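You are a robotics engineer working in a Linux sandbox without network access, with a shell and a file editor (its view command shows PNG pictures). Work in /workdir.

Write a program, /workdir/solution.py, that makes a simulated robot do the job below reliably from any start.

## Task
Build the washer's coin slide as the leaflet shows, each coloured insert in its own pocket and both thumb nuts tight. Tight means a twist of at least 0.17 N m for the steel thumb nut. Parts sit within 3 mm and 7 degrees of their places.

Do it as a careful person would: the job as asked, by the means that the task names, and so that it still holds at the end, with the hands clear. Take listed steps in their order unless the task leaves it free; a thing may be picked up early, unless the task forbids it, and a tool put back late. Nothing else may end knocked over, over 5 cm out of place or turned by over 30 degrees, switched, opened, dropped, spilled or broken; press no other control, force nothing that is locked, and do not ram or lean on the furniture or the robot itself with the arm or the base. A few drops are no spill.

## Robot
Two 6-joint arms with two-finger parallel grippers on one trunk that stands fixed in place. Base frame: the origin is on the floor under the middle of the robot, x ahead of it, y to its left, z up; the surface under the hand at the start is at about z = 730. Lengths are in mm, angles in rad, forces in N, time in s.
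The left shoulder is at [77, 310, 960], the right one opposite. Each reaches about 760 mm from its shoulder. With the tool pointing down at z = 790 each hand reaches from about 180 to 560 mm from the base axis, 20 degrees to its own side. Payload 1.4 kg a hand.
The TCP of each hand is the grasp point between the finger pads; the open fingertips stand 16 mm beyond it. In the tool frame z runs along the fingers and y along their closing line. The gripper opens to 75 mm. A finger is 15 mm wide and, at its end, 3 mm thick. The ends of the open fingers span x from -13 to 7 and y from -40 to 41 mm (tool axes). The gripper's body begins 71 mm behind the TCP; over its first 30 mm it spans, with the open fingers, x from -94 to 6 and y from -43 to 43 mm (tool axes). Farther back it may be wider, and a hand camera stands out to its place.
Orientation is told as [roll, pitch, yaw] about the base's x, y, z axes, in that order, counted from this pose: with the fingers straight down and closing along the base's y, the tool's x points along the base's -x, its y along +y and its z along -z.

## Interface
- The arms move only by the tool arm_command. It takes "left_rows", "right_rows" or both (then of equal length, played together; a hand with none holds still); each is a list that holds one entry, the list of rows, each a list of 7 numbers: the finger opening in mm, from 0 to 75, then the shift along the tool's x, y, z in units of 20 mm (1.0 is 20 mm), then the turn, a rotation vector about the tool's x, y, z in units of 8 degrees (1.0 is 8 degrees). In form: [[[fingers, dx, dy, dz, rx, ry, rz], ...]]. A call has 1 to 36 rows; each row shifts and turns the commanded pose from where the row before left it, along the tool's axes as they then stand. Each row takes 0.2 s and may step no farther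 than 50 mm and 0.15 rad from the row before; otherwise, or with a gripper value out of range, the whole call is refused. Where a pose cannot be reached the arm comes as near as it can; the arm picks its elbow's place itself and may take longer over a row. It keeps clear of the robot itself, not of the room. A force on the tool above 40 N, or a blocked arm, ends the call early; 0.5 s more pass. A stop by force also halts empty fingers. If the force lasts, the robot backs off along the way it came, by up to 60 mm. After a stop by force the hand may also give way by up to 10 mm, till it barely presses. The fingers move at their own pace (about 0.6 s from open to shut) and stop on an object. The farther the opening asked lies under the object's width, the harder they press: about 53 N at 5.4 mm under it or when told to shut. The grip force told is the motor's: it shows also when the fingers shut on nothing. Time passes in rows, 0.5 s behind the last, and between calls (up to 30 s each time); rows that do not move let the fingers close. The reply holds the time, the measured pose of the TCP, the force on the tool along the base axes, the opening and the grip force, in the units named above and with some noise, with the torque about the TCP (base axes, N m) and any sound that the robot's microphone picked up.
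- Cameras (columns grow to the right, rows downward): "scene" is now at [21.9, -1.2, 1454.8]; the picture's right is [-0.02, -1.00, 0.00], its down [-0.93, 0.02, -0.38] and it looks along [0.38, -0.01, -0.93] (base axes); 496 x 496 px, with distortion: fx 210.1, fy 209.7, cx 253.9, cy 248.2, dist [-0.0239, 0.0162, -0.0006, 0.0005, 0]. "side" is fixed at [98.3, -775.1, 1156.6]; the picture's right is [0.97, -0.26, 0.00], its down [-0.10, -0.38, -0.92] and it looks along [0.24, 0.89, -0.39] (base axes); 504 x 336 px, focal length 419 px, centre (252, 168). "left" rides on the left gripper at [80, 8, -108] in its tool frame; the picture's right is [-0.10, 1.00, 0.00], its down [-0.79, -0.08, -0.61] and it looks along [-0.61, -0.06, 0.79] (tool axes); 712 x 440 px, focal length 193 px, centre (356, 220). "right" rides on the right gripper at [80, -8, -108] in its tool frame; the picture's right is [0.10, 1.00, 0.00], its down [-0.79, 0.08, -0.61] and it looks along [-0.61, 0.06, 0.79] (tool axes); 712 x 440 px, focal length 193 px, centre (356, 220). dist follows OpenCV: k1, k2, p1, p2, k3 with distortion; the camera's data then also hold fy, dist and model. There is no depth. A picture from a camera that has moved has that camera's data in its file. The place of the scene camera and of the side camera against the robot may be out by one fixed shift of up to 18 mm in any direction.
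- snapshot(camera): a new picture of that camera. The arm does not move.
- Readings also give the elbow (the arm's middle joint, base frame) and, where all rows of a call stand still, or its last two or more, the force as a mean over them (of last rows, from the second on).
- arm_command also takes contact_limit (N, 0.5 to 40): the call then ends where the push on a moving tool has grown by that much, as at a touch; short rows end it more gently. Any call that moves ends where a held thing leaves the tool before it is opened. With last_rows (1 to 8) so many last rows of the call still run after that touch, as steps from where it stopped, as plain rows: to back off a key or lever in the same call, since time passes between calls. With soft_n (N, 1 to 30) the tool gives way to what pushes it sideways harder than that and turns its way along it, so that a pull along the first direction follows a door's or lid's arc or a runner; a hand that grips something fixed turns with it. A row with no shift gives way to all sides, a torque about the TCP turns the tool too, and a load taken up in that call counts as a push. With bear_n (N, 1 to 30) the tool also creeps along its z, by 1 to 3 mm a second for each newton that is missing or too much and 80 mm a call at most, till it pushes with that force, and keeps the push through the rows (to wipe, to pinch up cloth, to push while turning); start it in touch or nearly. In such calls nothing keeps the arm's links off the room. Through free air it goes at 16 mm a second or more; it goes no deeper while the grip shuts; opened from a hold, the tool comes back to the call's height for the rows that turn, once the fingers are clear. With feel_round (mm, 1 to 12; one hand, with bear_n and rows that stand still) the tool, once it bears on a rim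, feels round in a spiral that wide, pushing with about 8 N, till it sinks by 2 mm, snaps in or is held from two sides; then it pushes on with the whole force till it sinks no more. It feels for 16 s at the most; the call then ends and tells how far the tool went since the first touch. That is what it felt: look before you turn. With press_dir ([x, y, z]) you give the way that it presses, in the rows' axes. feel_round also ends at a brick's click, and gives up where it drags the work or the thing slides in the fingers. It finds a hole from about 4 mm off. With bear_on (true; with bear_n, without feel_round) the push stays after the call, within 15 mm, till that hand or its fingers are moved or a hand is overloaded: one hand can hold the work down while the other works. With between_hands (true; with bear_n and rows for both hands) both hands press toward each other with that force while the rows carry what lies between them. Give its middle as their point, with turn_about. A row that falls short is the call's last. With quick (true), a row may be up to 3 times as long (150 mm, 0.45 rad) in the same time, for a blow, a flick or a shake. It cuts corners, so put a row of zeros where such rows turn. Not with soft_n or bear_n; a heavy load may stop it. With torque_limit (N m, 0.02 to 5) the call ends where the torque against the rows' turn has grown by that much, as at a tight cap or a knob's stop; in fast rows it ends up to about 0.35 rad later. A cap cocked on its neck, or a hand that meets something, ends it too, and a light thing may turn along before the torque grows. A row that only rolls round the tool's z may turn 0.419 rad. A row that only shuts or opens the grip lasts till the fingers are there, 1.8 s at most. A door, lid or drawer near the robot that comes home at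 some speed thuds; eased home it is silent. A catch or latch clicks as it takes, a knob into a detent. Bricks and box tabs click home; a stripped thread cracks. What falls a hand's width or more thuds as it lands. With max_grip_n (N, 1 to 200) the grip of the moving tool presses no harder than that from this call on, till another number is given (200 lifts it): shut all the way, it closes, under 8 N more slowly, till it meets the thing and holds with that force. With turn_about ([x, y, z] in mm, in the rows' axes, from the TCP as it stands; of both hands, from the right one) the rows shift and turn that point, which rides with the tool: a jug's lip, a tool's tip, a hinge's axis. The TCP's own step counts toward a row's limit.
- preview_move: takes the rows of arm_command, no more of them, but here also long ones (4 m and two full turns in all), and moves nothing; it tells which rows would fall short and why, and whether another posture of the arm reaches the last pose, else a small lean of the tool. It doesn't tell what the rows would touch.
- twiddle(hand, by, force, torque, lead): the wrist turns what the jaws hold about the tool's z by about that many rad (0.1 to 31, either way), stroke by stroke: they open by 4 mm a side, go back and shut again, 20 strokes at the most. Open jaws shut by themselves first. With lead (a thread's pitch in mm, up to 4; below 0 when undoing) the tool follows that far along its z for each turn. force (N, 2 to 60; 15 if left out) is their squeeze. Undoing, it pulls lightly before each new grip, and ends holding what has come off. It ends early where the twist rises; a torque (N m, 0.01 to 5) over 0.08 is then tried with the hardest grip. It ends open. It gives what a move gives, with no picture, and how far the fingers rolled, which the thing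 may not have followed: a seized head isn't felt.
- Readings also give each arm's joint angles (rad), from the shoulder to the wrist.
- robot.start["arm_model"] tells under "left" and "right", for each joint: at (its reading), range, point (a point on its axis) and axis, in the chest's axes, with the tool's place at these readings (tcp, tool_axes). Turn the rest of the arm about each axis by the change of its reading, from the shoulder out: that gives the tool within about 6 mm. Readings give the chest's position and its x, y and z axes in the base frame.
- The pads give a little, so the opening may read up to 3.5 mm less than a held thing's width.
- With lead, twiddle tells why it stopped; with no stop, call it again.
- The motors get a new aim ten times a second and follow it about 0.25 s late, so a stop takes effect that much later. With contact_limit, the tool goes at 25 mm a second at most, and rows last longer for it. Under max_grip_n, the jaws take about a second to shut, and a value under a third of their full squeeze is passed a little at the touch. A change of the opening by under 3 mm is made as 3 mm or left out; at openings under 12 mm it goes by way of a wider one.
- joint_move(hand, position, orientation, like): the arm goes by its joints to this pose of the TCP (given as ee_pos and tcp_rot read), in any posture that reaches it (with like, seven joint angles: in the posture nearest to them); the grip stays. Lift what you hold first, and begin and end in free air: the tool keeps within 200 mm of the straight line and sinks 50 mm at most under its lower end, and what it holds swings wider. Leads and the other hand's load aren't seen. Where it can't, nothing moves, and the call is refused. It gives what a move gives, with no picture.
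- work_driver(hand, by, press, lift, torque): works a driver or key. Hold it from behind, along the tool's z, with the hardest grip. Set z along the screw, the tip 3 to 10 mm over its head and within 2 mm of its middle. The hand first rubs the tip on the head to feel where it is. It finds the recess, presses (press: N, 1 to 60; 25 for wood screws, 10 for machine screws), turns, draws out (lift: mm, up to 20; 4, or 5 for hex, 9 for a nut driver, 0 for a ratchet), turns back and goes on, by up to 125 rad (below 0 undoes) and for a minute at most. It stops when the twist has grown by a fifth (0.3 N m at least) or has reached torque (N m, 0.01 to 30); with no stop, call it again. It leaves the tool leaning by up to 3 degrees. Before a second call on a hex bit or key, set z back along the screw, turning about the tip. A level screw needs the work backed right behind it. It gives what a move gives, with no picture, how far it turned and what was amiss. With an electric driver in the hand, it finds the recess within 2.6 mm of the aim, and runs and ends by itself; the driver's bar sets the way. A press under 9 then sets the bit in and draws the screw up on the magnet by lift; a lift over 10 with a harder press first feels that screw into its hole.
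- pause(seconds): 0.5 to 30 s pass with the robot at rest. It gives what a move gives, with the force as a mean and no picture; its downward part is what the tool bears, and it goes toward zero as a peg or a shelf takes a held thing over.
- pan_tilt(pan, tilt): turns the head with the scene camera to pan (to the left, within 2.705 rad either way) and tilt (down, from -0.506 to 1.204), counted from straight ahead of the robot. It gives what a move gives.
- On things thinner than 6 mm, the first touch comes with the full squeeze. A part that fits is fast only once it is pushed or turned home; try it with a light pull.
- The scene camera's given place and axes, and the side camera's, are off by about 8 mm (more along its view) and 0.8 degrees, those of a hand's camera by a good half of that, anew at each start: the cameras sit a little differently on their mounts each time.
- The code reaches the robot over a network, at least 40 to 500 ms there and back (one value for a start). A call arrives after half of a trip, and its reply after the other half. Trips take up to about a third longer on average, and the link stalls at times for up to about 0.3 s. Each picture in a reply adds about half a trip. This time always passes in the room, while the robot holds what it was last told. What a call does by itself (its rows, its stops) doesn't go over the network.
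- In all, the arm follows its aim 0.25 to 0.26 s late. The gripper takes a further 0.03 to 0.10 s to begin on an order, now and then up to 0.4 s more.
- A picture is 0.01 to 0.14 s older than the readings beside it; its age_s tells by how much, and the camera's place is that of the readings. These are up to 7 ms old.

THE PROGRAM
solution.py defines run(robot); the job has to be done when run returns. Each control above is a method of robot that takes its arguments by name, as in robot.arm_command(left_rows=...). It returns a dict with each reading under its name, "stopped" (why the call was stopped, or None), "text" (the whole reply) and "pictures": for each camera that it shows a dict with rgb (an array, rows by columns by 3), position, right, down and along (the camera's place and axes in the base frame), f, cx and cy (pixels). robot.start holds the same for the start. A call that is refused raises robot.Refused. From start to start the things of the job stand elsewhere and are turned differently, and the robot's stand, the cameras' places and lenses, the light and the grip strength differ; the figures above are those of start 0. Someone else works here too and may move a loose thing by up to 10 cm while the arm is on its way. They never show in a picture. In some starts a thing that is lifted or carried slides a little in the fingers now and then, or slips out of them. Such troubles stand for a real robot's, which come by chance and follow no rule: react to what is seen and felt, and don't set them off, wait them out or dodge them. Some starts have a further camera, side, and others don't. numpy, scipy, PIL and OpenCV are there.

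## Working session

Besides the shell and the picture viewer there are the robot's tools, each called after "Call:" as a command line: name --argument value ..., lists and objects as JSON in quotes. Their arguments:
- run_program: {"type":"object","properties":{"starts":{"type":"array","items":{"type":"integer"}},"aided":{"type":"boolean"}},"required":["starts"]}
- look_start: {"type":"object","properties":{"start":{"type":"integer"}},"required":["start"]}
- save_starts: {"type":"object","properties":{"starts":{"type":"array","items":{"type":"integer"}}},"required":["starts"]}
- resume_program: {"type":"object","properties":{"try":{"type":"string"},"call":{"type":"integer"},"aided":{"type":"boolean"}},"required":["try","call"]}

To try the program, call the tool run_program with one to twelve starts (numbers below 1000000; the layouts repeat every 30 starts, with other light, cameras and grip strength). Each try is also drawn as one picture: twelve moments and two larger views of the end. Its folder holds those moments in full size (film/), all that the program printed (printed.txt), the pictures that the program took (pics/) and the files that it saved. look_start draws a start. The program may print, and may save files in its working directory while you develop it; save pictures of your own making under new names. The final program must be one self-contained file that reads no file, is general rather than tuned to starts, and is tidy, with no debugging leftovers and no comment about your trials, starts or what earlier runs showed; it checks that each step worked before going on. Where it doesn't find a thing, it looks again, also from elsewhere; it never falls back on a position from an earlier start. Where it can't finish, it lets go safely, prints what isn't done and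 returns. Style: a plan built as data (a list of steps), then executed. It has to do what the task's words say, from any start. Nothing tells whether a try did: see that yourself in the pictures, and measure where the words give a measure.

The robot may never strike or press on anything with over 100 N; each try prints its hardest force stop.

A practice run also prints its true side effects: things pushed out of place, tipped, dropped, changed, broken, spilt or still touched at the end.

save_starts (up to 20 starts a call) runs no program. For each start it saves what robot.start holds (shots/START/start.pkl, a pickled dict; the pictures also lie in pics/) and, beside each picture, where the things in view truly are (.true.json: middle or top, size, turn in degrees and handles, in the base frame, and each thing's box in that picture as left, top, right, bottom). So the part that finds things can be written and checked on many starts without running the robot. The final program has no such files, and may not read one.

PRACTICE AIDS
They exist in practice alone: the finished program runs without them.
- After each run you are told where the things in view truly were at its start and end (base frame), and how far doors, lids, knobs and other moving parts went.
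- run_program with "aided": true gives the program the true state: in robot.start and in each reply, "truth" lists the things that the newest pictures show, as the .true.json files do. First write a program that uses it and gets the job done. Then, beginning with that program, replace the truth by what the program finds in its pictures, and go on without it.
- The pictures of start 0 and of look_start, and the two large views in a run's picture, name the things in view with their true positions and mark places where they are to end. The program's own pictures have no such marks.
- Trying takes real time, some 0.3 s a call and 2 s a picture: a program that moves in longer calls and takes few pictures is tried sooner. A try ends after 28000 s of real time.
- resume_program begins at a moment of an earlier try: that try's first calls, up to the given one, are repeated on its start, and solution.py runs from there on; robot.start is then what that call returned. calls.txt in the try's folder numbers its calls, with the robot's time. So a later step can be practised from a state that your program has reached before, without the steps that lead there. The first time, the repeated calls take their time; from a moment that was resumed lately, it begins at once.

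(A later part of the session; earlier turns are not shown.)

```bash
cd /workdir && ls runs/022_start2 && cut -c1-230 runs/022_start2/notes.txt | sed -n 1,175p
```

```text
calls.txt
film
film.png
log.pkl
notes.txt
pics
printed.txt
solution.py
54 missing []
54 MOVE coin carrier right [-166 -53 24] True 3.54 58.00 [0.13 -0.00 -0.99] [0.13 -0.00 -0.99]
57   track 0.52 0.52 [0.0 -0.3 0.2|0.1 -0.0 0.1]
57 refit coin carrier 0.52 [0.02 -0.33 0.09] #30(0.69) T[2 0 0.6] tilt0
57 over [0.4 0.8 -1.9|0.4 0.4 1.2]
62   track 0.51 0.51 [0.3 0.1 -0.0|-0.0 0.0 -0.0]
62 refit coin carrier 0.51 [0.26 0.08 0.00] #31(0.68) T[2 0 0.6] tilt0
62 at [0.7 -1.4 0.0|-0.3 -0.1 -0.0]
63 width 57.80 58.00 54.10
64 closed 0.46 [0.12 -0.43 -0.12] [0.00 -0.00 0.00] #32(0.69) T[2 0 0.5] tilt0
65 lifted [1.9 2.5 2.2|0.8 -0.6 -0.1]
67   track 0.42 0.44 [-0.0 0.1 0.1|0.3 -0.0 -0.0]
67 hold 0.42 #33(0.64) T[2 -1 0.5] tilt0
67 arrive [-1.9 0.7 4.3|0.0 -0.3 1.4]
69   track 0.43 0.40 [-0.1 0.2 -0.1|-0.1 0.0 -0.0]
69 hold 0.43 #34(0.69) T[2 -1 0.2] tilt0
69 hover [1.8 0.6 1.9|0.1 -0.4 -0.1]
73   track 0.33 0.33 [-0.1 0.1 0.0|0.1 0.0 -0.0]
73 hold 0.33 #35(0.67) T[3 -1 0.2] tilt0
73 hover [1.5 0.6 1.0|0.0 -0.4 0.2]
76   track 0.36 0.36 [-0.0 0.1 -0.1|0.1 0.0 -0.0]
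76 hold 0.36 #36(0.67) T[2 -1 -0.0] tilt0
76 hover [-0.3 -0.2 0.8|-0.1 0.1 -0.2]
78   track 0.39 0.40 [-0.1 0.1 -0.2|-0.0 0.0 -0.0]
78 hold 0.39 #37(0.67) T[2 -1 0.3] tilt0
78 down [-1.1 -0.4 5.0|-0.1 -0.2 0.2]
80   track 0.37 0.37 [-0.1 0.1 -0.0|0.2 0.0 -0.0]
80 hold 0.37 #38(0.69) T[2 -1 0.3] tilt0
80 seated [0.6 0.1 0.6|0.1 0.2 -0.0]
83   track 0.40 0.40 [-0.5 0.2 -0.1|-0.4 0.2 -0.0]
83 refit coin carrier 0.40 [-0.52 0.18 -0.11] #39(0.66) T[2 -1 0.3] tilt0
83 placed [-0.5 0.2 -0.1|-0.4 0.2 -0.0]
83 MOVE chute cover left [-158 182 21] True 3.51 16.00 [0.50 -0.00 -0.87] [0.50 0.00 -0.87]
87   track 0.66 0.68 [-0.1 -0.3 1.3|0.1 0.2 0.0]
87 refit chute cover 0.66 [-0.21 -0.20 0.80] #40(0.66) T[4 -0 -0.6] tilt0
87 over [-2.2 1.4 0.9|0.3 0.3 0.1]
90   track 0.67 0.66 [0.6 -0.4 0.4|0.2 0.1 0.0]
90 refit chute cover 0.67 [0.51 -0.26 0.26] #41(0.70) T[3 -0 -0.9] tilt0
90 at [-0.6 -0.1 0.2|0.2 0.1 0.2]
91 width 15.80 16.00 54.10
92 closed 0.60 [0.09 0.29 -0.16] [0.00 0.00 0.00] #42(0.70) T[3 1 -1.0] tilt0
93 lifted [1.7 -2.4 -1.1|-0.6 -0.6 0.1]
95   track 0.56 0.56 [-0.0 0.0 0.2|0.2 -0.0 0.0]
95 hold 0.56 #43(0.60) T[3 -1 -0.9] tilt1
95 arrive [1.1 0.4 2.4|0.5 -0.9 -1.1]
97   track 0.57 0.57 [-0.0 0.1 0.2|0.1 -0.0 0.0]
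97 hold 0.57 #44(0.59) T[3 -1 -1.1] tilt1
97 hover [1.4 -2.2 2.2|-0.4 -0.2 -0.1]
100   track 0.57 0.57 [-0.0 -0.0 0.2|0.3 -0.0 -0.0]
100 hold 0.57 #45(0.58) T[3 -1 -0.2] tilt0
100 hover [-0.1 0.5 -0.0|0.5 0.3 0.1]
102   track 0.57 0.57 [-0.0 -0.1 0.1|0.3 -0.0 0.0]
102 hold 0.57 #46(0.59) T[4 -1 -0.4] tilt0
102 down [-0.6 0.4 6.8|0.4 0.0 0.0]
104   track 0.56 0.56 [-0.0 0.1 0.2|0.0 -0.0 -0.0]
104 hold 0.56 #47(0.60) T[3 -1 -0.8] tilt0
104 seated [-0.5 -0.5 -0.6|-0.3 0.2 0.0]
107   track 0.55 0.55 [0.5 0.6 0.4|-0.1 -0.2 -0.1]
107 refit chute cover 0.55 [0.49 0.60 0.37] #48(0.63) T[3 -1 -0.6] tilt0
107 placed [0.5 0.6 0.4|-0.1 -0.2 -0.1]
107 MOVE thumb nut right [100 -318 8] True 0.73 24.60 [-0.38 -0.00 -0.92] [-0.38 0.00 -0.92]
111   track 0.49 0.51 [0.3 -0.6 -0.2|0.3 1.8 -1.3]
111 refit thumb nut 0.49 [0.06 -0.58 -0.03] #49(0.65)
111 over [-2.6 -0.0 -2.0|0.3 0.6 0.3]
114   track 0.56 0.58 [0.0 0.4 0.1|0.3 -0.4 -1.8]
114 refit thumb nut 0.56 [0.07 0.33 0.01] #50(0.66)
114 at [0.2 0.5 -0.3|0.1 -0.1 -0.0]
115 width 23.80 24.60 32.00
116 closed 0.40 [0.01 -0.14 -0.22] [-0.00 -0.00 -0.00] #51(0.66)
117 lifted [2.1 0.0 0.6|0.0 -0.5 0.0]
119   track 0.42 0.42 [0.3 0.0 -0.1|-0.0 -0.5 0.0]
119 hold 0.42 #52(0.65)
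119 arrive [1.6 0.5 1.4|0.1 -0.5 0.1]
121   track 0.45 0.45 [0.0 -0.1 0.1|0.0 -0.2 0.0]
121 hold 0.45 #53(0.64)
121 hover [0.4 -0.0 -0.4|0.1 -0.3 -0.2]
123   track 0.46 0.46 [-0.4 -0.0 0.4|0.0 0.3 -0.0]
123 hold 0.46 #54(0.61)
123 down [-0.2 0.1 5.7|0.4 -0.5 -0.2]
126   track 0.52 0.53 [0.3 -0.1 0.0|1.0 -0.5 0.0]
126 refit thumb nut 0.52 [0.18 -0.20 0.12] #55(0.67)
126 placed [0.2 -0.2 0.1|0.4 -0.2 0.0]
126 STROKES right 135.00 [-0.56 0.00 -0.83]
129 nut 0.59 [-0.06 -0.00 6.06] #56(0.61)
131 stroke 12 8.90 24.50 0.07 [1.1 -0.4 4.9|-0.8 -0.5 1.5] []
132 back [2.4 3.4 -1.1|0.2 -0.4 -0.8]
134 stroke 12 12.30 23.80 0.06 [2.1 -1.2 -0.3|-0.6 -0.5 1.3] []
135 back [2.6 1.5 0.0|0.1 -0.3 -1.2]
136 stroke 12 13.10 24.30 0.09 [0.5 0.1 -0.8|-0.4 0.1 1.3] []
137 nut 0.32 [-0.04 -0.01 4.96] #57(0.71)
138 back [-1.0 -0.7 -1.1|0.1 -0.1 -1.2]
139 stroke 12 7.70 24.00 0.07 [-0.8 -0.1 -1.7|-0.8 0.5 1.5] []
140 back [0.7 -0.3 -0.5|0.1 -0.4 -1.0]
141 stroke 12 11.80 24.30 0.07 [-0.6 -0.1 -0.5|-0.8 0.6 1.7] []
142 back [-1.5 0.2 0.1|-0.1 -0.1 -1.1]
143 stroke 12 8.80 24.20 0.07 [0.0 -0.9 0.1|-1.0 0.6 1.8] []
144 nut 0.32 [-0.01 -0.01 3.84] #58(0.72)
145 back [1.5 0.5 1.0|0.1 -0.2 -1.1]
146 stroke 12 10.80 24.20 0.08 [-0.6 0.2 1.2|-0.7 0.5 1.6] []
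147 back [1.9 0.2 1.2|0.2 -0.4 -1.3]
148 stroke 12 10.40 24.20 0.09 [-1.4 0.8 1.1|-0.5 0.6 1.6] []
149 back [-0.9 -1.7 -0.6|-0.0 -0.2 -1.3]
150 stroke 12 8.70 24.00 0.08 [-2.1 1.4 -0.7|-0.4 0.5 1.5] []
151 nut 0.37 [-0.02 0.04 2.84] #59(0.71)
152 back [1.6 1.0 -0.2|0.1 -0.5 -1.3]
153 stroke 12 14.10 24.50 0.05 [-0.0 -0.4 -0.3|-0.8 0.5 1.7] []
154 back [-2.8 -1.6 0.3|-0.1 0.1 -1.4]
155 stroke 12 11.70 23.80 0.08 [-1.2 0.1 0.7|-0.8 0.4 1.5] []
156 back [0.5 0.4 -1.2|-0.1 -0.4 -1.0]
157 stroke 12 13.70 24.50 0.06 [0.1 -0.3 -1.1|-0.5 0.2 1.6] []
158 nut 0.42 [0.00 0.01 1.61] #60(0.71)
159 back [-2.7 -0.8 -0.8|-0.2 0.2 -1.2]
160 stroke 12 7.60 24.00 0.10 [-0.3 -0.2 -0.8|-0.4 0.2 1.4] []
161 back [0.5 1.8 0.5|-0.0 -0.0 -1.2]
162 stroke 12 12.80 24.30 0.10 [0.7 -1.0 1.3|-0.7 -0.0 1.3] []
163 back [-0.8 -1.9 0.4|-0.0 0.1 -1.3]
164 stroke 12 11.10 24.30 0.05 [-1.5 0.5 0.5|-0.5 0.2 1.7] []
165 nut 0.40 [0.03 0.03 0.52] #61(0.72)
166 back [-0.6 -1.9 -0.5|-0.2 -0.1 -0.9]
167 stroke 12 7.40 24.00 0.05 [-1.5 1.0 -0.5|-0.3 0.3 1.4] []
168 back [0.0 0.9 0.8|0.0 -0.3 -0.9]
169 stroke 12 9.10 23.80 0.14 [5.8 -4.4 0.3|-1.0 -1.0 0.8] []
170 back [-0.4 -0.4 0.2|0.0 -0.1 -0.8]
171 stroke 12 7.40 23.40 0.05 [7.6 -6.3 -0.9|-0.6 -1.0 0.3] []
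172 nut 0.43 [0.00 0.02 0.05] #62(0.73)
173 back [-1.8 -1.6 -0.1|-0.2 0.3 -1.0]
174 stroke 12 11.10 22.70 0.01 [8.1 -5.8 -0.4|-0.6 -1.3 0.4] []
175 back [-1.5 3.5 0.2|-0.0 0.1 -0.8]
178 stroke 12 13.50 22.70 0.07 [6.9 -4.6 0.2|-0.6 -1.4 0.6] []
179 back [1.3 2.0 -1.3|-0.1 -0.1 -0.5]
180 stroke 12 7.80 22.20 0.06 [8.7 -5.8 -2.1|-0.9 -1.0 0.2] []
181 nut 0.44 [0.00 0.01 0.04] #63(0.72)
182 back [0.7 -0.6 0.1|-0.0 -0.1 -1.0]
183 stroke 12 12.10 22.60 0.01 [7.9 -6.0 -1.4|-1.0 -0.9 0.4] []
184 back [-2.4 -0.6 -1.4|-0.3 0.6 -0.9]
185 stroke 12 10.60 23.80 0.07 [6.0 -5.0 -2.1|-0.9 -0.8 0.8] []
186 back [2.7 -0.1 0.4|0.0 -0.0 -0.9]
187 stroke 12 13.80 24.30 0.05 [0.3 -0.5 -1.5|-0.4 0.4 1.5] []
188 nut 0.44 [0.02 0.02 0.18] #64(0.73)
189 back [-0.2 -0.0 -0.3|-0.0 0.0 -1.1]
191 MOVE thumb nut right [75 -221 8] True 0.54 24.60 [-0.13 -0.00 -0.99] [-0.13 0.00 -0.99]
194   track 0.45 0.45 [0.4 -0.0 -0.1|-1.1 1.2 -0.7]
194 refit thumb nut 0.45 [0.43 -0.11 -0.01] #65(0.70)
194 over [2.6 3.0 3.2|0.6 -0.0 0.7]
197   track 0.53 0.54 [-0.4 -0.4 0.2|-2.6 0.0 0.7]
197 refit thumb nut 0.53 [-0.25 -0.12 -0.03] #66(0.67)
197 at [0.7 0.6 -0.5|-0.4 -0.0 0.4]
198 width 23.80 24.60 31.50
199 closed 0.38 [-0.00 0.01 -0.01] [0.00 0.00 0.00] #67(0.69)
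200 lifted [-1.0 -0.3 -1.0|-0.0 0.1 0.0]
202   track 0.42 0.43 [-0.6 0.1 0.6|0.0 1.3 0.0]
202 hold 0.42 #68(0.73)
202 arrive [1.0 -2.5 0.3|-0.2 -0.0 1.1]
204   track 0.36 0.36 [-0.5 0.0 0.4|-0.0 1.5 -0.0]
204 hold 0.36 #69(0.73)
204 hover [0.3 -0.3 0.2|0.1 -0.2 -0.0]
206   track 0.40 0.44 [-0.8 -0.0 0.6|-0.0 2.5 -0.0]
206 hold 0.40 #70(0.72)
206 down [-0.4 0.1 6.2|0.5 -0.4 -0.5]
209   track 0.58 0.59 [0.4 -0.1 -0.8|-1.0 1.1 0.3]
209 refit thumb nut 0.58 [0.39 -0.08 -0.67] #71(0.72)
209 placed [0.4 -0.1 -0.7|-0.2 0.4 0.0]
209 STROKES right 190.00 [-0.15 0.00 -0.99]
212 nut 0.53 [-0.11 -0.00 5.56] #72(0.72)
214 stroke 12 14.50 23.80 0.03 [-0.3 0.5 0.7|0.2 0.0 1.5] []
215 back [0.0 -0.2 -1.6|-0.2 0.1 -1.4]
216 stroke 12 12.20 24.20 0.11 [0.2 0.6 -1.5|0.2 -0.1 1.4] []
217 back [-1.4 -0.6 -0.7|-0.3 0.2 -1.4]
218 stroke 12 8.50 24.30 0.03 [0.1 -0.3 -0.5|-0.0 -0.1 1.2] []
219 nut 0.37 [0.09 -0.05 3.73] #73(0.66)
220 back [1.9 1.3 -0.6|0.1 -0.1 -1.5]
221 stroke 12 8.70 24.00 0.06 [-0.1 -0.2 -0.9|-0.3 -0.1 1.5] []
222 back [-1.9 -2.2 -0.0|0.0 0.1 -1.6]
223 stroke 12 12.10 24.30 0.05 [0.0 -0.1 0.2|0.2 -0.2 1.4] []
224 back [0.2 -0.4 -0.1|-0.0 0.0 -1.6]
```

```bash
cd /workdir && cut -c1-200 runs/022_start2/notes.txt | sed -n 176,260p | grep -v back; echo; cut -c1-200 runs/022_start14/notes.txt | grep -v -e back -e track
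```

```text
225 stroke 12 8.30 24.20 0.02 [0.1 0.1 -0.1|0.3 -0.2 1.5] []
226 nut 0.37 [0.09 0.00 2.18] #74(0.66)
228 stroke 12 11.20 24.20 0.06 [0.2 -0.8 -0.7|0.2 -0.4 1.5] []
230 stroke 12 10.80 24.30 0.03 [-0.0 -0.3 0.0|0.3 -0.2 1.3] []
232 stroke 12 8.30 24.00 0.08 [-0.1 -0.1 0.8|0.2 -0.4 1.4] []
233 nut 0.31 [0.02 0.08 0.95] #75(0.66)
235 stroke 12 11.90 24.30 0.01 [-0.3 -0.6 -0.0|-0.0 -0.1 1.2] []
237 stroke 12 9.50 24.20 0.07 [0.0 -0.8 0.0|0.1 -0.3 1.3] []
239 stroke 12 11.50 24.20 -0.06 [-1.6 2.3 -0.7|0.5 0.0 0.6] []
240 nut 0.36 [-0.03 0.04 -0.39] #76(0.67)
242 stroke 12 10.50 24.30 0.01 [-0.4 0.2 0.4|0.1 -0.2 0.7] []
244 stroke 12 10.40 24.30 0.01 [-2.1 2.6 -0.3|0.4 -0.0 1.0] []
246 stroke 12 10.80 24.20 -0.02 [-2.5 2.6 -0.1|0.4 -0.1 0.8] []
247 nut 0.38 [-0.02 0.05 -0.29] #77(0.66)
249 stroke 12 9.70 24.30 -0.00 [-2.8 3.6 -0.2|0.5 -0.1 1.1] []
251 stroke 12 9.40 24.20 -0.04 [-2.6 4.5 -0.4|0.5 -0.2 1.0] []

54 missing []
54 UNFINISHED no way to take the coin carrier
54 MOVE chute cover left [-163 221 20] True 0.38 51.80 [-0.26 0.10 -0.96] [-0.26 -0.00 -0.97]
58 refit chute cover 0.62 [-0.05 0.24 0.25] #30(0.55) T[-3 -1 0.2] tilt5
58 over [-8.6 1.2 -1.4|-0.1 1.6 0.1]
61 refit chute cover 0.62 [-0.05 -0.12 0.15] #31(0.54) T[-3 -1 0.1] tilt5
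61 at [-1.0 0.4 -0.3|-0.0 0.3 0.1]
62 width 51.80 51.80 50.10
63 closed 0.57 [0.13 0.29 0.10] [0.00 0.00 0.00] #32(0.54) T[-3 -1 -0.0] tilt5
64 lifted [6.8 0.5 2.4|0.0 -1.3 -0.0]
65 MISHAP the chute cover slipped
82 searched [-237 168 -118 287] ['chute cover']
115 searched [-260 170 -410 380] []
122 inspect chute cover 0.36 0.46 [0.13 -0.10 0.08] [0.37 0.03 0.93] [0.37 0.03 0.93] #60(0.46) #61(0.51) #62(0.48) T[-3 -0 0.2] tilt22
122 MOVE chute cover left [-73 152 40] True 0.80 16.00 [-0.60 0.03 -0.80] [-0.26 0.00 -0.97]
125 refit chute cover 0.57 [0.24 -0.02 0.28] #63(0.49) T[-3 -0 -0.1] tilt22
125 over [-4.2 1.6 -1.4|0.9 1.4 0.4]
129 refit chute cover 0.46 [-0.09 0.05 0.13] #64(0.47) T[-3 -0 -0.2] tilt22
129 at [-1.7 1.0 -0.9|-0.3 0.3 0.2]
130 width 15.50 16.00 50.20
131 closed 0.50 [0.02 0.27 0.48] [0.00 -0.01 0.00] #65(0.45) T[-3 -0 -0.3] tilt22
132 lifted [4.8 0.6 3.7|0.1 -1.2 -0.0]
134 hold 0.60 #66(0.53) T[-2 0 -0.7] tilt1
134 arrive [4.4 1.5 4.4|-0.8 -0.8 -0.7]
136 hold 0.61 #67(0.51) T[-2 1 -0.8] tilt0
136 hover [0.5 2.0 0.3|0.2 -0.1 0.2]
138 hold 0.61 #68(0.51) T[-2 -0 -0.6] tilt1
138 hover [-0.2 0.1 0.4|-0.3 0.1 -0.1]
140 hold 0.62 #69(0.50) T[-2 1 -1.1] tilt1
140 down [0.8 -0.4 11.0|-0.7 -0.8 -0.2]
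142 hold 0.59 #70(0.47) T[-2 1 -1.2] tilt0
142 seated [-0.2 -0.2 -1.1|-0.0 0.1 -0.0]
145 refit chute cover 0.65 [0.09 -0.12 0.19] #71(0.51) T[-2 1 -0.4] tilt0
145 placed [0.1 -0.1 0.2|0.2 -0.0 -0.1]
145 MOVE thumb nut right [67 -222 7] True 2.28 24.60 [-0.71 -0.02 -0.71] [-0.71 -0.00 -0.71]
149 refit thumb nut 0.59 [0.37 0.28 0.22] #72(0.62)
149 over [-1.9 -3.1 -2.5|0.2 1.2 -0.3]
153 refit thumb nut 0.47 [-0.38 -0.10 0.29] #73(0.64)
153 at [-0.8 -1.2 -1.2|0.2 0.4 -0.3]
154 width 23.30 24.60 29.80
155 closed 0.37 [0.03 0.04 -0.01] [-0.00 0.01 0.00] #74(0.65)
156 lifted [2.5 0.4 4.0|0.2 -0.8 -0.0]
158 hold 0.30 #75(0.69)
158 arrive [6.6 -1.8 3.1|0.6 -0.9 -0.3]
160 hold 0.32 #76(0.64)
160 hover [0.7 0.9 2.2|0.2 -0.4 0.1]
164 hold 0.32 #77(0.69)
164 hover [0.3 0.5 1.8|0.1 -0.3 0.1]
166 hold 0.33 #78(0.67)
166 down [-0.1 0.1 3.9|0.1 -0.4 0.2]
169 refit thumb nut 0.49 [0.22 0.00 -0.26] #79(0.70)
169 placed [0.2 0.0 -0.3|-0.1 -0.2 -0.0]
169 STROKES left 110.00 [-0.56 0.00 -0.83]
173 nut 0.43 [0.06 -0.01 5.61] #80(0.54)
175 stroke 12 12.10 24.40 -0.01 [-0.1 1.4 4.6|-0.2 0.4 1.8] []
178 stroke 12 8.60 24.10 0.03 [0.2 0.8 0.4|0.0 0.5 1.6] []
180 stroke 12 10.80 24.40 -0.01 [0.2 1.1 0.7|-0.1 0.4 1.7] []
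181 nut 0.29 [0.01 -0.02 5.66] #81(0.56)
183 stroke 12 11.60 24.10 0.07 [0.3 -0.3 1.0|-0.0 0.4 1.6] []
185 stroke 12 10.60 24.10 0.04 [-0.2 0.8 0.3|0.0 0.3 1.7] []
187 stroke 12 10.60 24.40 0.06 [-0.1 0.1 -0.9|0.0 0.5 1.3] []
188 nut 0.35 [-0.02 0.04 4.53] #82(0.58)
190 stroke 12 8.00 24.10 0.03 [-0.0 1.1 0.6|0.2 0.7 1.6] []
192 stroke 12 11.30 24.40 0.02 [-0.1 0.1 0.3|-0.3 0.6 1.5] []
194 stroke 12 11.40 24.10 0.08 [0.4 -0.5 -0.4|-0.2 0.5 1.4] []
195 nut 0.29 [0.05 0.04 3.58] #83(0.58)
197 stroke 12 10.10 24.40 -0.05 [-0.1 0.7 -0.2|-0.0 0.8 1.5] []
199 stroke 12 8.50 24.10 -0.00 [-0.4 2.5 -0.7|0.4 0.9 1.6] []
201 stroke 12 11.80 24.40 0.04 [0.0 0.6 0.4|-0.1 0.6 1.7] []
202 nut 0.31 [0.04 -0.00 3.09] #84(0.60)
204 stroke 12 8.20 24.10 0.06 [0.1 -0.4 0.4|-0.0 0.8 1.4] []
206 stroke 12 11.10 24.40 0.07 [0.8 -2.3 0.7|-0.5 0.1 1.5] []
208 stroke 12 11.30 24.10 0.08 [-0.0 -0.1 -0.6|-0.1 0.5 1.5] []
209 nut 0.32 [0.00 -0.01 2.15] #85(0.59)
211 stroke 12 12.90 24.40 0.08 [0.1 -1.6 0.7|-0.3 0.6 1.4] []
213 stroke 12 11.80 24.10 0.03 [0.0 -1.4 1.2|-0.2 0.8 1.5] []
215 stroke 12 12.40 24.40 0.01 [0.1 -0.0 0.2|0.1 0.6 1.4] []
216 nut 0.40 [-0.05 -0.02 1.04] #86(0.60)
218 stroke 12 11.30 24.10 0.07 [0.3 -0.0 0.7|-0.1 0.6 1.7] []
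220 stroke 12 12.20 24.40 0.01 [0.4 -0.5 0.5|-0.4 0.3 1.6] []
222 stroke 12 13.30 23.70 0.02 [1.5 -6.4 -0.6|-0.3 -0.2 0.6] []
223 nut 0.36 [0.00 -0.01 0.37] #87(0.61)
226 stroke 12 10.40 24.10 0.07 [1.3 -5.4 -1.0|-0.4 0.0 0.8] []
228 stroke 12 10.10 24.10 0.05 [1.0 -5.6 -0.9|-0.5 -0.2 0.8] []
230 stroke 12 9.60 24.10 0.01 [0.8 -6.3 -0.7|-0.4 -0.2 0.8] []
231 nut 0.41 [0.05 0.01 0.29] #88(0.63)
233 stroke 12 10.00 24.10 0.11 [1.3 -4.6 -1.1|-0.2 0.3 0.9] []
236 stroke 12 9.60 24.10 0.08 [1.8 -5.1 -1.2|-0.4 -0.0 1.1] []
238 stroke 12 11.80 24.10 0.07 [1.4 -3.6 -0.5|-0.3 0.1 1.2] []
239 nut 0.39 [-0.03 -0.03 0.67] #89(0.61)
241 stroke 12 8.70 24.10 0.08 [1.7 -7.0 0.3|-0.7 -0.2 0.9] []
243 stroke 12 10.00 24.10 0.06 [1.5 -7.6 -0.6|-0.7 -0.1 0.9] []
246 MOVE thumb nut left [-107 -226 8] True 0.77 24.60 [-0.38 0.00 -0.92] [-0.38 0.00 -0.92]
249 refit thumb nut 0.45 [0.15 0.06 -0.05] #90(0.58)
249 over [1.3 0.5 1.5|0.1 0.3 1.0]
252 refit thumb nut 0.48 [0.07 0.23 0.06] #91(0.57)
252 at [-0.5 0.3 -1.2|0.1 0.5 -0.1]
253 width 24.10 24.60 29.70
254 closed 0.35 [0.03 0.17 0.05] [0.00 0.00 0.00] #92(0.58)
255 lifted [0.8 -1.5 0.2|-0.4 -0.4 0.0]
257 hold 0.38 #93(0.54)
257 arrive [-1.7 -0.3 0.0|-0.1 0.0 -0.4]
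259 hold 0.39 #94(0.53)
259 hover [-0.3 -0.5 -1.4|-0.1 -0.1 0.1]
261 hold 0.35 #95(0.52)
261 down [-0.0 0.2 5.7|-0.1 -0.7 -0.3]
264 refit thumb nut 0.41 [0.06 -0.20 -0.47] #96(0.54)
264 placed [0.1 -0.2 -0.5|0.6 0.2 -0.0]
264 STROKES left 195.00 [-0.15 0.00 -0.99]
267 nut 0.46 [-0.04 0.02 5.01] #97(0.65)
269 stroke 12 14.70 23.70 -0.02 [-0.3 -0.4 2.1|-0.0 -0.1 1.3] []
271 stroke 12 12.70 24.40 -0.01 [-0.6 -0.9 -1.2|-0.0 0.1 1.3] []
273 stroke 12 8.10 24.10 0.08 [-0.1 -0.3 -2.0|-0.0 0.2 1.4] []
274 nut 0.41 [-0.04 -0.08 3.45] #98(0.64)
276 stroke 12 12.20 24.40 0.03 [-0.3 -0.8 -0.9|-0.2 0.1 1.4] []
278 stroke 12 7.40 24.10 0.05 [1.2 0.8 -0.0|-0.0 -0.4 1.3] []
280 stroke 12 11.80 24.40 0.05 [0.1 -0.0 -1.6|-0.0 0.1 1.4] []
281 nut 0.39 [0.02 -0.01 2.23] #99(0.64)
283 stroke 12 7.90 24.10 0.08 [1.2 1.3 0.3|-0.2 -0.2 1.5] []
285 stroke 12 11.20 24.40 0.04 [1.0 0.8 -1.3|-0.1 -0.1 1.3] []
287 stroke 12 9.40 24.10 0.06 [0.5 -0.6 -0.1|-0.3 -0.3 1.0] []
288 nut 0.36 [0.03 -0.08 0.50] #100(0.63)
290 stroke 12 10.90 24.40 0.07 [-0.1 -0.0 -0.9|-0.0 0.1 1.3] []
292 stroke 12 9.40 24.10 0.07 [0.9 -0.8 0.8|-0.1 -0.0 1.4] []
294 stroke 12 10.90 24.40 -0.03 [3.3 4.5 -1.5|0.3 -0.5 1.3] []
295 nut 0.28 [0.07 -0.08 0.03] #101(0.64)
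297 stroke 12 9.80 24.40 -0.02 [2.4 2.1 -1.4|0.3 -0.5 0.9] []
299 stroke 12 9.90 24.40 -0.04 [0.6 0.2 -1.8|0.2 -0.3 0.7] []
301 stroke 12 9.80 24.40 -0.05 [1.7 1.6 -1.3|0.2 -0.5 0.8] []
302 nut 0.27 [0.03 -0.01 0.01] #102(0.64)
304 stroke 12 9.90 24.40 -0.03 [1.9 3.0 -0.9|0.4 -0.4 1.1] []
```

```bash
cd /workdir && cat src/x_dev.py && sed -n 165,172p runs/022_start2/calls.txt | cut -c1-400 && cat src/i_plan.py
```

```text
import pickle, time
class Spy:
    """dev: wraps the robot and logs calls"""
    def __init__(s,r): s._r=r; s.start=r.start; s.Refused=r.Refused; s.calls=[]; s.truth=r.start.get('truth'); s.arms={}
    def __getattr__(s,n):
        f=getattr(s._r,n)
        def g(**kw):
            t=time.time(); r=f(**kw)
            if isinstance(r,dict):
                s.calls.append((n,kw,{k:v for k,v in r.items() if k not in('pictures','truth')},time.time()-t))
                if r.get('truth'): s.truth=r['truth']
                if r.get('stopped') or any('out of reach' in k for k in r): print('STOP',len(s.calls),n,r.get('stopped'),[(k,v) for k,v in r.items() if 'out of reach' in k])
            return r
        return g
MOVES=[]
_send=Arm.send
def send(self,commands,**o):
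    q0=self.q.copy();c0=self.command.copy();r=_send(self,commands,**o)
    MOVES.append(dict(hand=self.hand,q0=q0,c0=c0,cs=np.array(commands),q=self.q.copy(),ok=r,t=self.reply['t'],load=self.load,rd=self.reading.copy()));return r
Arm.send=send
NOTES=[];TILES=[];SPY=[]
def _zoomed(pic,bodies,p,size,n=200):
    T=pic.pose;d=np.array(p,float)-T[:3,3];D=np.linalg.norm(d);d/=D;r=unit(np.cross(d,[0,0,1.]));dn=np.cross(d,r)
    g=(np.arange(n)-n/2+.5)/n*size;X=T[:3,3]+D*d+g[None,:,None]*r+g[:,None,None]*dn
    im=np.ascontiguousarray(pick(pic.rgb,pic.project(X),cv2.INTER_CUBIC)[...,::-1])
    for k,(s,F) in enumerate(bodies):
        Y=apply(F,Outline(pic,s,F,[b for j,b in enumerate(bodies) if j!=k]).rows[:,:3])-T[:3,3]
        for a,b in np.c_[Y@r,Y@dn]/np.maximum(Y@d,1)[:,None]*D/size*n+n/2-.5:
            if 0<a<n and 0<b<n: cv2.circle(im,(int(a*8),int(b*8)),6,((255,0,255),(0,255,0))[k],-1,cv2.LINE_AA,3)
    return im
def _fmt(x):
    if isinstance(x,np.ndarray) and x.shape==(6,): return '[%.1f %.1f %.1f|%.1f %.1f %.1f]'%(*x[:3],*x[3:]/DEG)
    if isinstance(x,np.ndarray): return '['+' '.join(('%.2f' if np.abs(x).max()<9 else '%.0f')%v for v in x.ravel())+']'
    if isinstance(x,(float,np.floating)): return '%.2f'%x
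    return str(x)
def _add(t):
    NOTES.append(t);open('notes.txt','a').write(t+'\n')
def note(*w):
    w=list(w);extra=''
    if isinstance(w[-1],Part):
        part=w.pop();pics=w.pop()
        for p in pics:
            im=_zoomed(p,[part.body(),(FIXTURE,HOME)],part.middle(),part.kind.radius*2.2+30)
            cv2.putText(im,'%d %s'%(p.number,w[0]),(3,13),0,.45,(0,0,0),3);cv2.putText(im,'%d %s'%(p.number,w[0]),(3,13),0,.45,(0,255,255),1)
            TILES.append((p.number,w[0],cv2.imencode('.jpg',im,[1,92])[1]));extra+=' #%d(%.2f)'%(p.number,getattr(p,'fit',0))
            SEEN.append((w[0],p,part.kind.name,part.T.copy()))
        extra+=_truth(part)
        if pics: TRUTHS[pics[-1].number]=SPY[0].truth
    _add('%d '%len(SPY[0].calls)+' '.join(_fmt(x) for x in w)+extra)
SEEN=[];TRUTHS={}
_NAMES={'yellow coin insert':'yellow insert','black blank insert':'black insert','blue coin insert':'blue insert','green coin insert':'green insert'}
def _frame():
    th=SPY[0].start.get('truth')
    if not th: return None
    p=[t for t in th if t['name']=='price plate'][0];R=rz((p['yaw']+90)*DEG)
    return pose(np.r_[p['centre'][:2],740]-R@[*HOLDER,0],R)
def _truth(part):
    B=_frame()
    if B is None: return ''
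    c=[(np.linalg.norm(apply(inv(B),t['centre'])-part.middle()),k,t) for k,t in enumerate(SPY[0].truth) if _NAMES.get(t['name'],t['name'])==part.kind.name]
    if not c: return ''
    t=min(c)[2];return ' T'+'[%.0f %.0f %.1f]'%tuple(apply(inv(B),t['centre'])-part.middle())+' tilt%s'%t['tilt']
def dump(b):
    pics={p.number:p for _,p,_,_ in SEEN};pics.update({p.number:p for p in b.pictures})
    for p in pics.values(): p.__dict__.pop('hues',None);p.thin_edges=None
    def slim(p):
        d=dict(p.__dict__);d['rgb']=cv2.imencode('.jpg',p.rgb,[1,96,cv2.IMWRITE_JPEG_SAMPLING_FACTOR,cv2.IMWRITE_JPEG_SAMPLING_FACTOR_444])[1];d['free']=cv2.imencode('.png',p.free)[1];return d
    pickle.dump(dict(tiles=TILES,moves=MOVES,models=[a.model.__dict__ for a in b.arms],seen=[(w,p.number,k,T) for w,p,k,T in SEEN],pics={n:slim(p) for n,p in pics.items()},survey=[p.number for p in b.pictures],
        parts=[(p.kind.name,p.T,p.fit,p.built_in) for p in b.parts],obstacles=[T for _,T in b.obstacles],printed=b.printed,calls=[(n,r) for n,_,r,_ in SPY[0].calls],times=[c[3] for c in SPY[0].calls],truths=TRUTHS),open('log.pkl','wb'))
165 456.0 s snapshot
166 462.8 s arm_command
167 469.6 s arm_command
168 476.2 s arm_command
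169 483.2 s arm_command
170 489.9 s arm_command
171 496.9 s arm_command
172 496.9 s snapshot


# ---------------------------------------------------------------- planning how to hold a part

PAD = np.array([[x, 0, z] for x, z in product(np.arange(-20, 6, 1.5), np.arange(15.3, -5, -1.5))
                if x > np.interp(-z, -FINGER[:, 0], FINGER[:, 1])])
TIP = 16.0
NARROW_GAP, WIDE_GAP = 3.2, 6.5
REGRASP_COST = 3.0
NUT_OPENING, NUT_SEAT, NUT_PITCH = 37.0, PILLAR_TOP + 6, 1.0


def spun_level(kind, T):
    """A round part's pose, spun about its own axis till its y axis is level."""
    return T @ pose(turn=rz(math.atan2(T[2, 1], T[2, 0]))) if kind.is_round and abs(T[2, 2]) < 0.995 else T


def posture_costs(arm, tools, opening):
    """How awkward each of the tool poses is for an arm; infinite where it can't get there."""
    (q, room), (q_above, room_above) = arm.model.reach(tools), arm.model.reach(pose(35 * UP) @ tools)
    room = np.min([room, room_above + 0.03, 1.4 - q[:, 0], 2.97 - q[:, 2]], 0)
    costs, good = np.full(len(tools), np.inf), room > 0.06
    good[good] = ~meets_body(forward(arm.hand, q[good]), opening, BODY_MARGIN + 1)
    costs[good] = (np.maximum(0.4 - room[good], 0) / 0.22) ** 2
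    costs[good] += meets_body(forward(arm.hand, q_above[good]), opening + 7, BODY_MARGIN + 5)
    return costs


class Grasps:
    """The ways to hold a kind of part, as poses of the tool in the part's frame."""

    def __init__(self, kind):
        self.kind, found = kind, {}
        for axis, block, aims in kind.grips:
            low, high = np.reshape(block, (3, 2)).T
            width, y = high[axis] - low[axis], np.eye(3)[axis]
            body = gripper_points(width + 1)[:, :3]
            for sign, angle, depth, k in product((1, -1), np.arange(48) * 7.5 * DEG, (0, 2, 4, 6.5), range(len(aims))):
                turn = np.column_stack([sign * np.cross(y, np.roll(y, 1)), sign * y, np.roll(y, 1)]) @ ry(angle)
                G = pose(aims[k] + (depth - TIP) * turn[:, 2], turn)
                touch = apply(G, PAD)[np.all((apply(G, PAD) > low) & (apply(G, PAD) < high), 1)]
                key = min(np.round(kind.symmetries @ G + 1e-4, 1).reshape(-1, 16).tolist())
                if len(touch) > 11 and not kind.shape.holds(apply(G, body), 1).any():
                    lever = np.cross(touch.mean(0) - [kind.balance, 0, 0], y)[2]
                    cost = 22 / len(touch) + (0.1 * kind.weight * abs(lever) if kind.weight else 0.15 * k)
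                    found.setdefault(tuple(key), (G, width, cost + 0.5 * (depth < 3 and kind.is_round)))
        self.poses, self.widths, self.costs = (np.array(x) for x in zip(*found.values()))
        self.variants = (kind.symmetries[:, None] @ self.poses).astype(np.float32)

    def costs_at(self, T, arms, terrain):
        """For each arm and grasp of a part at T: the cost, the symmetry to use and the gap to open beside the part."""
        tools = (T.astype(np.float32) @ self.variants).reshape(-1, 4, 4)
        widths = np.tile(self.widths, len(self.variants))
        costs, gaps = np.full((len(arms), len(tools)), np.inf, np.float32), np.full(len(tools), NARROW_GAP)
        for width in np.unique(self.widths):
            k = np.flatnonzero((widths == width) & (tools[:, 2, 2] < -0.2) & (np.abs(tools[:, 2, 1]) < 0.55))
            k = k[terrain.depth(tools[k], gripper_points(width)[::9]) < 0]
            postures = np.array([posture_costs(arm, tools[k], width + 2 * NARROW_GAP) for arm in arms])
            k, postures = k[postures.min(0) < 9], postures[:, postures.min(0) < 9]
            tight = np.maximum(*(terrain.depth(tools[k], gripper_points(width + 2 * gap)) for gap in (0.5, NARROW_GAP)))
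            cramped = [terrain.depth(tools[k], gripper_points(width + 2 * gap), 1) > 0 for gap in (NARROW_GAP, WIDE_GAP)]
            gaps[k] = np.where(cramped[1], NARROW_GAP, WIDE_GAP)
            lean = 1.2 * (1 + tools[k, 2, 2]) + 6 * tools[k, 2, 1] ** 2
            costs[:, k] = np.where(tight < 0, postures + lean + 0.35 * (np.sum(cramped, 0) + np.maximum(tight + 2, 0)),
                                   np.inf)
        costs, gaps = costs.reshape(len(arms), len(self.variants), -1), gaps.reshape(len(self.variants), -1)
        return costs.min(1), costs.argmin(1), np.take_along_axis(gaps, costs.argmin(1), 0)


grasps_of = lru_cache(maxsize=None)(Grasps)


def free_places(kind, terrain, count):
    """Poses in which a part can be set down on the bare board, well clear of other things."""
    ground = raised(np.array(list(product(np.arange(-205, 90, 17), np.arange(-330, 290, 17)))), 0)
    places = []
    for rest, headings in kind.rests:
        for heading in np.arange(16 if headings else 1) * math.pi / 8:
            T = pose(turn=rz(heading) @ rest) @ pose(-kind.middle)
            T[2, 3] -= apply(T, kind.points)[:, 2].min()
            under = cells(apply(T, kind.points[::3]) + ground[:, None])
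            free = (terrain.levels[2][under].max(1) < 0.1) & (terrain.supports[under].min(1) > -0.1)
            places += [spun_level(kind, pose(point) @ T) for point in ground[free]]
    return [places[k] for k in np.random.default_rng(0).permutation(len(places))[:count]]


class Move:
    """One pick and place: which arm, how it holds the part, and where it lets go of it."""

    def __init__(self, arm, grasp, width, gaps, target, final, cost):
        self.arm, self.grasp, self.width, self.gaps = arm, grasp, width, gaps
        self.target, self.final, self.cost = target, final, cost


def plan_move(part, goals, arms, terrain):
    """The first move of the cheapest way to bring a part to one of the (pose, cost) goals, or None.

    Where no one grasp serves at both ends, the way leads over places on the board."""
    kind, grasps = part.kind, grasps_of(part.kind)
    start = spun_level(kind, part.T)
    picking, symmetry, gap = grasps.costs_at(start, arms, terrain)
    targets = [T for T, _ in goals]
    tables = [grasps.costs_at(T, arms, terrain) for T in targets]
    onward = np.array([table[0] + cost for table, (_, cost) in zip(tables, goals)])
    if np.isfinite(picking.min()) and (picking + grasps.costs + onward).min() > onward.min() + picking.min() + REGRASP_COST:
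        targets += free_places(kind, terrain, 350)
        tables += [grasps.costs_at(T, arms, terrain) for T in targets[len(goals):]]
        handling = np.array([table[0] for table in tables])[len(goals):]
        for _ in range(3):
            rest_of_way = (handling + grasps.costs + onward.min(0)).min((1, 2), keepdims=True, initial=np.inf)
            onward = np.concatenate([onward[:len(goals)], handling + rest_of_way + REGRASP_COST])
    totals = picking + grasps.costs + onward
    t, a, g = np.unravel_index(totals.argmin(), totals.shape)
    if np.isfinite(totals[t, a, g]):
        grasp = inv(part.T) @ start @ kind.symmetries[symmetry[a, g]] @ grasps.poses[g]
        target = targets[t] @ kind.symmetries[tables[t][1][a, g]] @ grasps.poses[g] @ inv(grasp)
        return Move(arms[a], grasp, grasps.widths[g], (gap[a, g], tables[t][2][a, g]), target, t < len(goals),
                    totals[t, a, g])


def plan_strokes(nut, arms, terrain):
    """The arm to turn a nut with, the tool's pose against the nut as each stroke begins, and the stroke's angle.

    The first of the arms is preferred."""
    step, options = 5 * DEG, []
    for (rank, arm), tilt in product(enumerate(arms), np.arange(-0.3, 1.0, 0.15)):
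        grasps = np.array([pose(11 * UP, tool_turn(-k * step, tilt)) @ pose([2, 0, -11]) for k in range(72)])
        tools = pose([*nut.T[:2, 3], NUT_SEAT]) @ grasps
        worst = posture_costs(arm, tools, NUT_OPENING) + 0.5 * (terrain.depth(tools, gripper_points(NUT_OPENING), 1) > 0)
        worst[terrain.depth(tools, gripper_points(NUT_OPENING)) > 0] = np.inf
        for count in range(1, 41):
            worst = np.maximum(worst, np.roll(worst, -1))
            cost = 40 / count + worst.min() + 0.3 * rank + 0.3 * abs(tilt - 0.2)
            options.append((cost, arm, grasps[worst.argmin()], count * step))
    cost, *best = min(options, key=lambda option: option[0])
    if not np.isfinite(cost):
        raise Unfinished("neither hand has room to turn the thumb nut")
    return best
```

```bash
cd /workdir && cat > t45.py <<'E'
import pickle,sys,numpy as np
import solution as S
sys.modules['__main__'].__dict__.update(S.__dict__)
L=pickle.load(open('runs/%s/log.pkl'%sys.argv[1],'rb'))
for i in range(int(sys.argv[2]),int(sys.argv[3])):
    n,r=L['calls'][i-1]
    h=sys.argv[4]
    if n=='arm_command': print(i,r['t'],r[h+'_ee_pos'],r[h+'_tcp_rot'],r[h+'_wrist_force'],r[h+'_ft_torque'],r[h+'_gripper_width'],r[h+'_grip_force'],round(L['times'][i-1],1))
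print(r['text'] if 'text' in r else r.keys())
E
python t45.py 022_start2 160 172 right | head -12;  python t45.py 022_start2 230 252 right
```

```text
160 428.7 [493.9, -10.8, 815.0] [0.03, -0.606, -0.675] [-8.5, -9.1, 0.4] [0.17, -0.06, -0.1] 24.0 7.6 24.8
161 435.4 [500.4, -28.2, 812.2] [0.014, -0.602, 1.729] [-11.3, -4.1, 0.7] [-0.07, -0.02, 0.05] 36.8 0.1 18.4
162 442.4 [493.1, -10.1, 812.4] [0.033, -0.6, -0.675] [-8.2, -7.0, 0.1] [0.11, 0.03, -0.1] 24.3 12.8 25.4
163 449.1 [501.8, -24.6, 811.9] [0.012, -0.6, 1.731] [-11.0, -3.1, 1.3] [-0.08, -0.06, 0.03] 37.1 0.2 16.0
164 455.9 [495.2, -11.4, 812.8] [0.033, -0.605, -0.682] [-8.7, -8.4, 0.0] [0.21, -0.1, -0.05] 24.3 11.1 21.8
166 462.8 [502.0, -24.7, 812.2] [0.014, -0.606, 1.723] [-4.2, -2.1, 1.2] [-0.12, -0.01, 0.04] 37.4 0.0 18.3
167 469.6 [495.2, -11.7, 813.4] [0.031, -0.608, -0.677] [-9.1, -10.0, -0.9] [0.11, -0.05, -0.05] 24.0 7.4 25.2
168 476.2 [501.2, -27.4, 810.7] [0.019, -0.602, 1.721] [-7.2, -2.0, 1.1] [-0.07, 0.0, 0.06] 37.0 0.0 18.5
169 483.2 [488.7, -7.1, 812.5] [0.028, -0.583, -0.663] [-7.6, -6.1, 1.3] [0.13, 0.06, -0.14] 23.8 9.1 22.7
170 489.9 [501.6, -26.2, 811.5] [0.016, -0.602, 1.721] [-5.4, -1.5, 1.3] [-0.08, 0.0, 0.01] 37.0 0.1 16.2
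171 496.9 [487.7, -6.4, 813.6] [0.021, -0.587, -0.656] [-4.9, -3.7, 1.6] [0.05, 0.03, -0.05] 23.4 7.4 20.7
t: 496.9
230 746.6 [420.5, -15.3, 816.1] [0.006, -0.157, -1.014] [7.0, 6.7, -0.1] [-0.04, 0.08, -0.03] 24.3 10.8 23.2
231 754.3 [421.4, -18.4, 815.9] [-0.007, -0.15, 2.36] [6.9, 4.1, -0.9] [-0.01, -0.07, 0.06] 37.4 0.0 8.0
232 762.5 [420.7, -15.3, 814.9] [0.002, -0.154, -1.016] [6.7, 6.2, 0.3] [0.08, -0.04, -0.08] 24.0 8.3 28.5
234 770.4 [420.4, -19.6, 816.8] [-0.004, -0.152, 2.36] [6.9, 4.0, -1.6] [0.0, -0.05, 0.07] 37.0 0.0 7.6
235 778.6 [420.5, -15.4, 815.5] [0.009, -0.154, -1.014] [6.9, 7.0, -0.2] [0.01, -0.06, -0.01] 24.3 11.9 25.2
236 786.2 [420.8, -20.5, 815.7] [-0.005, -0.153, 2.353] [4.7, 3.6, -2.8] [-0.01, -0.09, 0.05] 37.3 0.1 5.9
237 794.6 [420.6, -14.8, 814.9] [0.005, -0.153, -1.014] [7.3, 7.6, -0.7] [0.0, -0.04, -0.07] 24.2 9.5 26.6
238 802.3 [421.1, -19.4, 815.9] [-0.009, -0.153, 2.358] [7.7, 5.1, -1.3] [-0.06, -0.06, 0.07] 37.1 0.0 7.0
239 810.7 [421.8, -17.7, 815.3] [0.007, -0.161, -1.004] [3.9, 4.1, 0.1] [0.06, -0.04, 0.06] 24.2 11.5 24.4
241 818.6 [420.9, -20.0, 813.8] [-0.002, -0.152, 2.36] [8.7, 5.2, -1.2] [-0.03, -0.07, 0.04] 37.1 0.1 6.6
242 827.0 [420.4, -15.9, 813.5] [0.005, -0.155, -1.005] [3.4, 4.6, -1.7] [0.02, -0.11, -0.01] 24.3 10.5 24.1
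243 834.4 [420.0, -19.6, 815.5] [-0.005, -0.152, 2.358] [5.6, 3.9, -1.8] [0.01, -0.08, 0.05] 37.3 0.1 9.9
244 843.1 [421.9, -17.9, 814.9] [0.005, -0.16, -1.009] [5.4, 4.7, -0.8] [0.0, 0.0, -0.01] 24.3 10.4 33.6
245 850.7 [421.4, -20.0, 814.4] [-0.004, -0.15, 2.356] [7.5, 3.8, -1.9] [-0.01, -0.08, 0.07] 37.3 0.1 8.5
246 859.1 [422.3, -17.9, 814.6] [0.005, -0.159, -1.005] [8.2, 6.7, -1.9] [0.03, -0.04, 0.02] 24.2 10.8 27.2
248 867.0 [423.7, -23.3, 814.1] [-0.003, -0.154, 2.346] [4.2, 4.2, -1.2] [-0.03, -0.13, 0.03] 37.1 0.0 9.3
249 875.4 [422.7, -18.7, 814.2] [0.005, -0.159, -1.011] [5.3, 5.9, 0.0] [0.0, -0.01, 0.0] 24.3 9.7 26.7
250 883.0 [421.1, -18.3, 815.6] [-0.007, -0.154, 2.358] [8.7, 4.3, -1.5] [0.01, -0.1, 0.04] 37.3 0.0 6.4
251 891.3 [422.4, -19.2, 814.9] [0.003, -0.159, -1.009] [3.1, 2.7, 0.6] [0.1, -0.04, 0.04] 24.2 9.4 27.9
t: 891.3
left_ee_pos: [228.8, 478.9, 964.0]
left_tcp_rot: [-0.031, -0.01, 0.77]
left_wrist_force: [3.7, 3.7, 1.8]
left_ft_torque: [0.01, -0.02, -0.08]
left_gripper_width: 28.8
left_grip_force: 0.1
left_joint angles: [-0.827, 0.061, 0.0, 1.824, 1.248, 1.538, -0.058]
left_elbow: [84.0, 325.9, 1224.0]
right_ee_pos: [422.4, -19.2, 814.9]
right_tcp_rot: [0.003, -0.159, -1.009]
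right_wrist_force: [3.1, 2.7, 0.6]
right_ft_torque: [0.1, -0.04, 0.04]
right_gripper_width: 24.2
right_grip_force: 9.4
right_joint angles: [0.621, 0.84, 0.0, 1.278, 1.03, 1.73, 1.63]
right_elbow: [236.0, -174.0, 1136.1]
right joints allow a turn about the tool's z of: [0.349, -3.84]
chest position: [0.2, 0.0, 959.8]
chest axes: [[1.0, 0.0, 0.0], [0.0, 1.0, 0.0], [0.0, 0.0, 1.0]]
head pan, tilt: [-0.164, 1.04]
```

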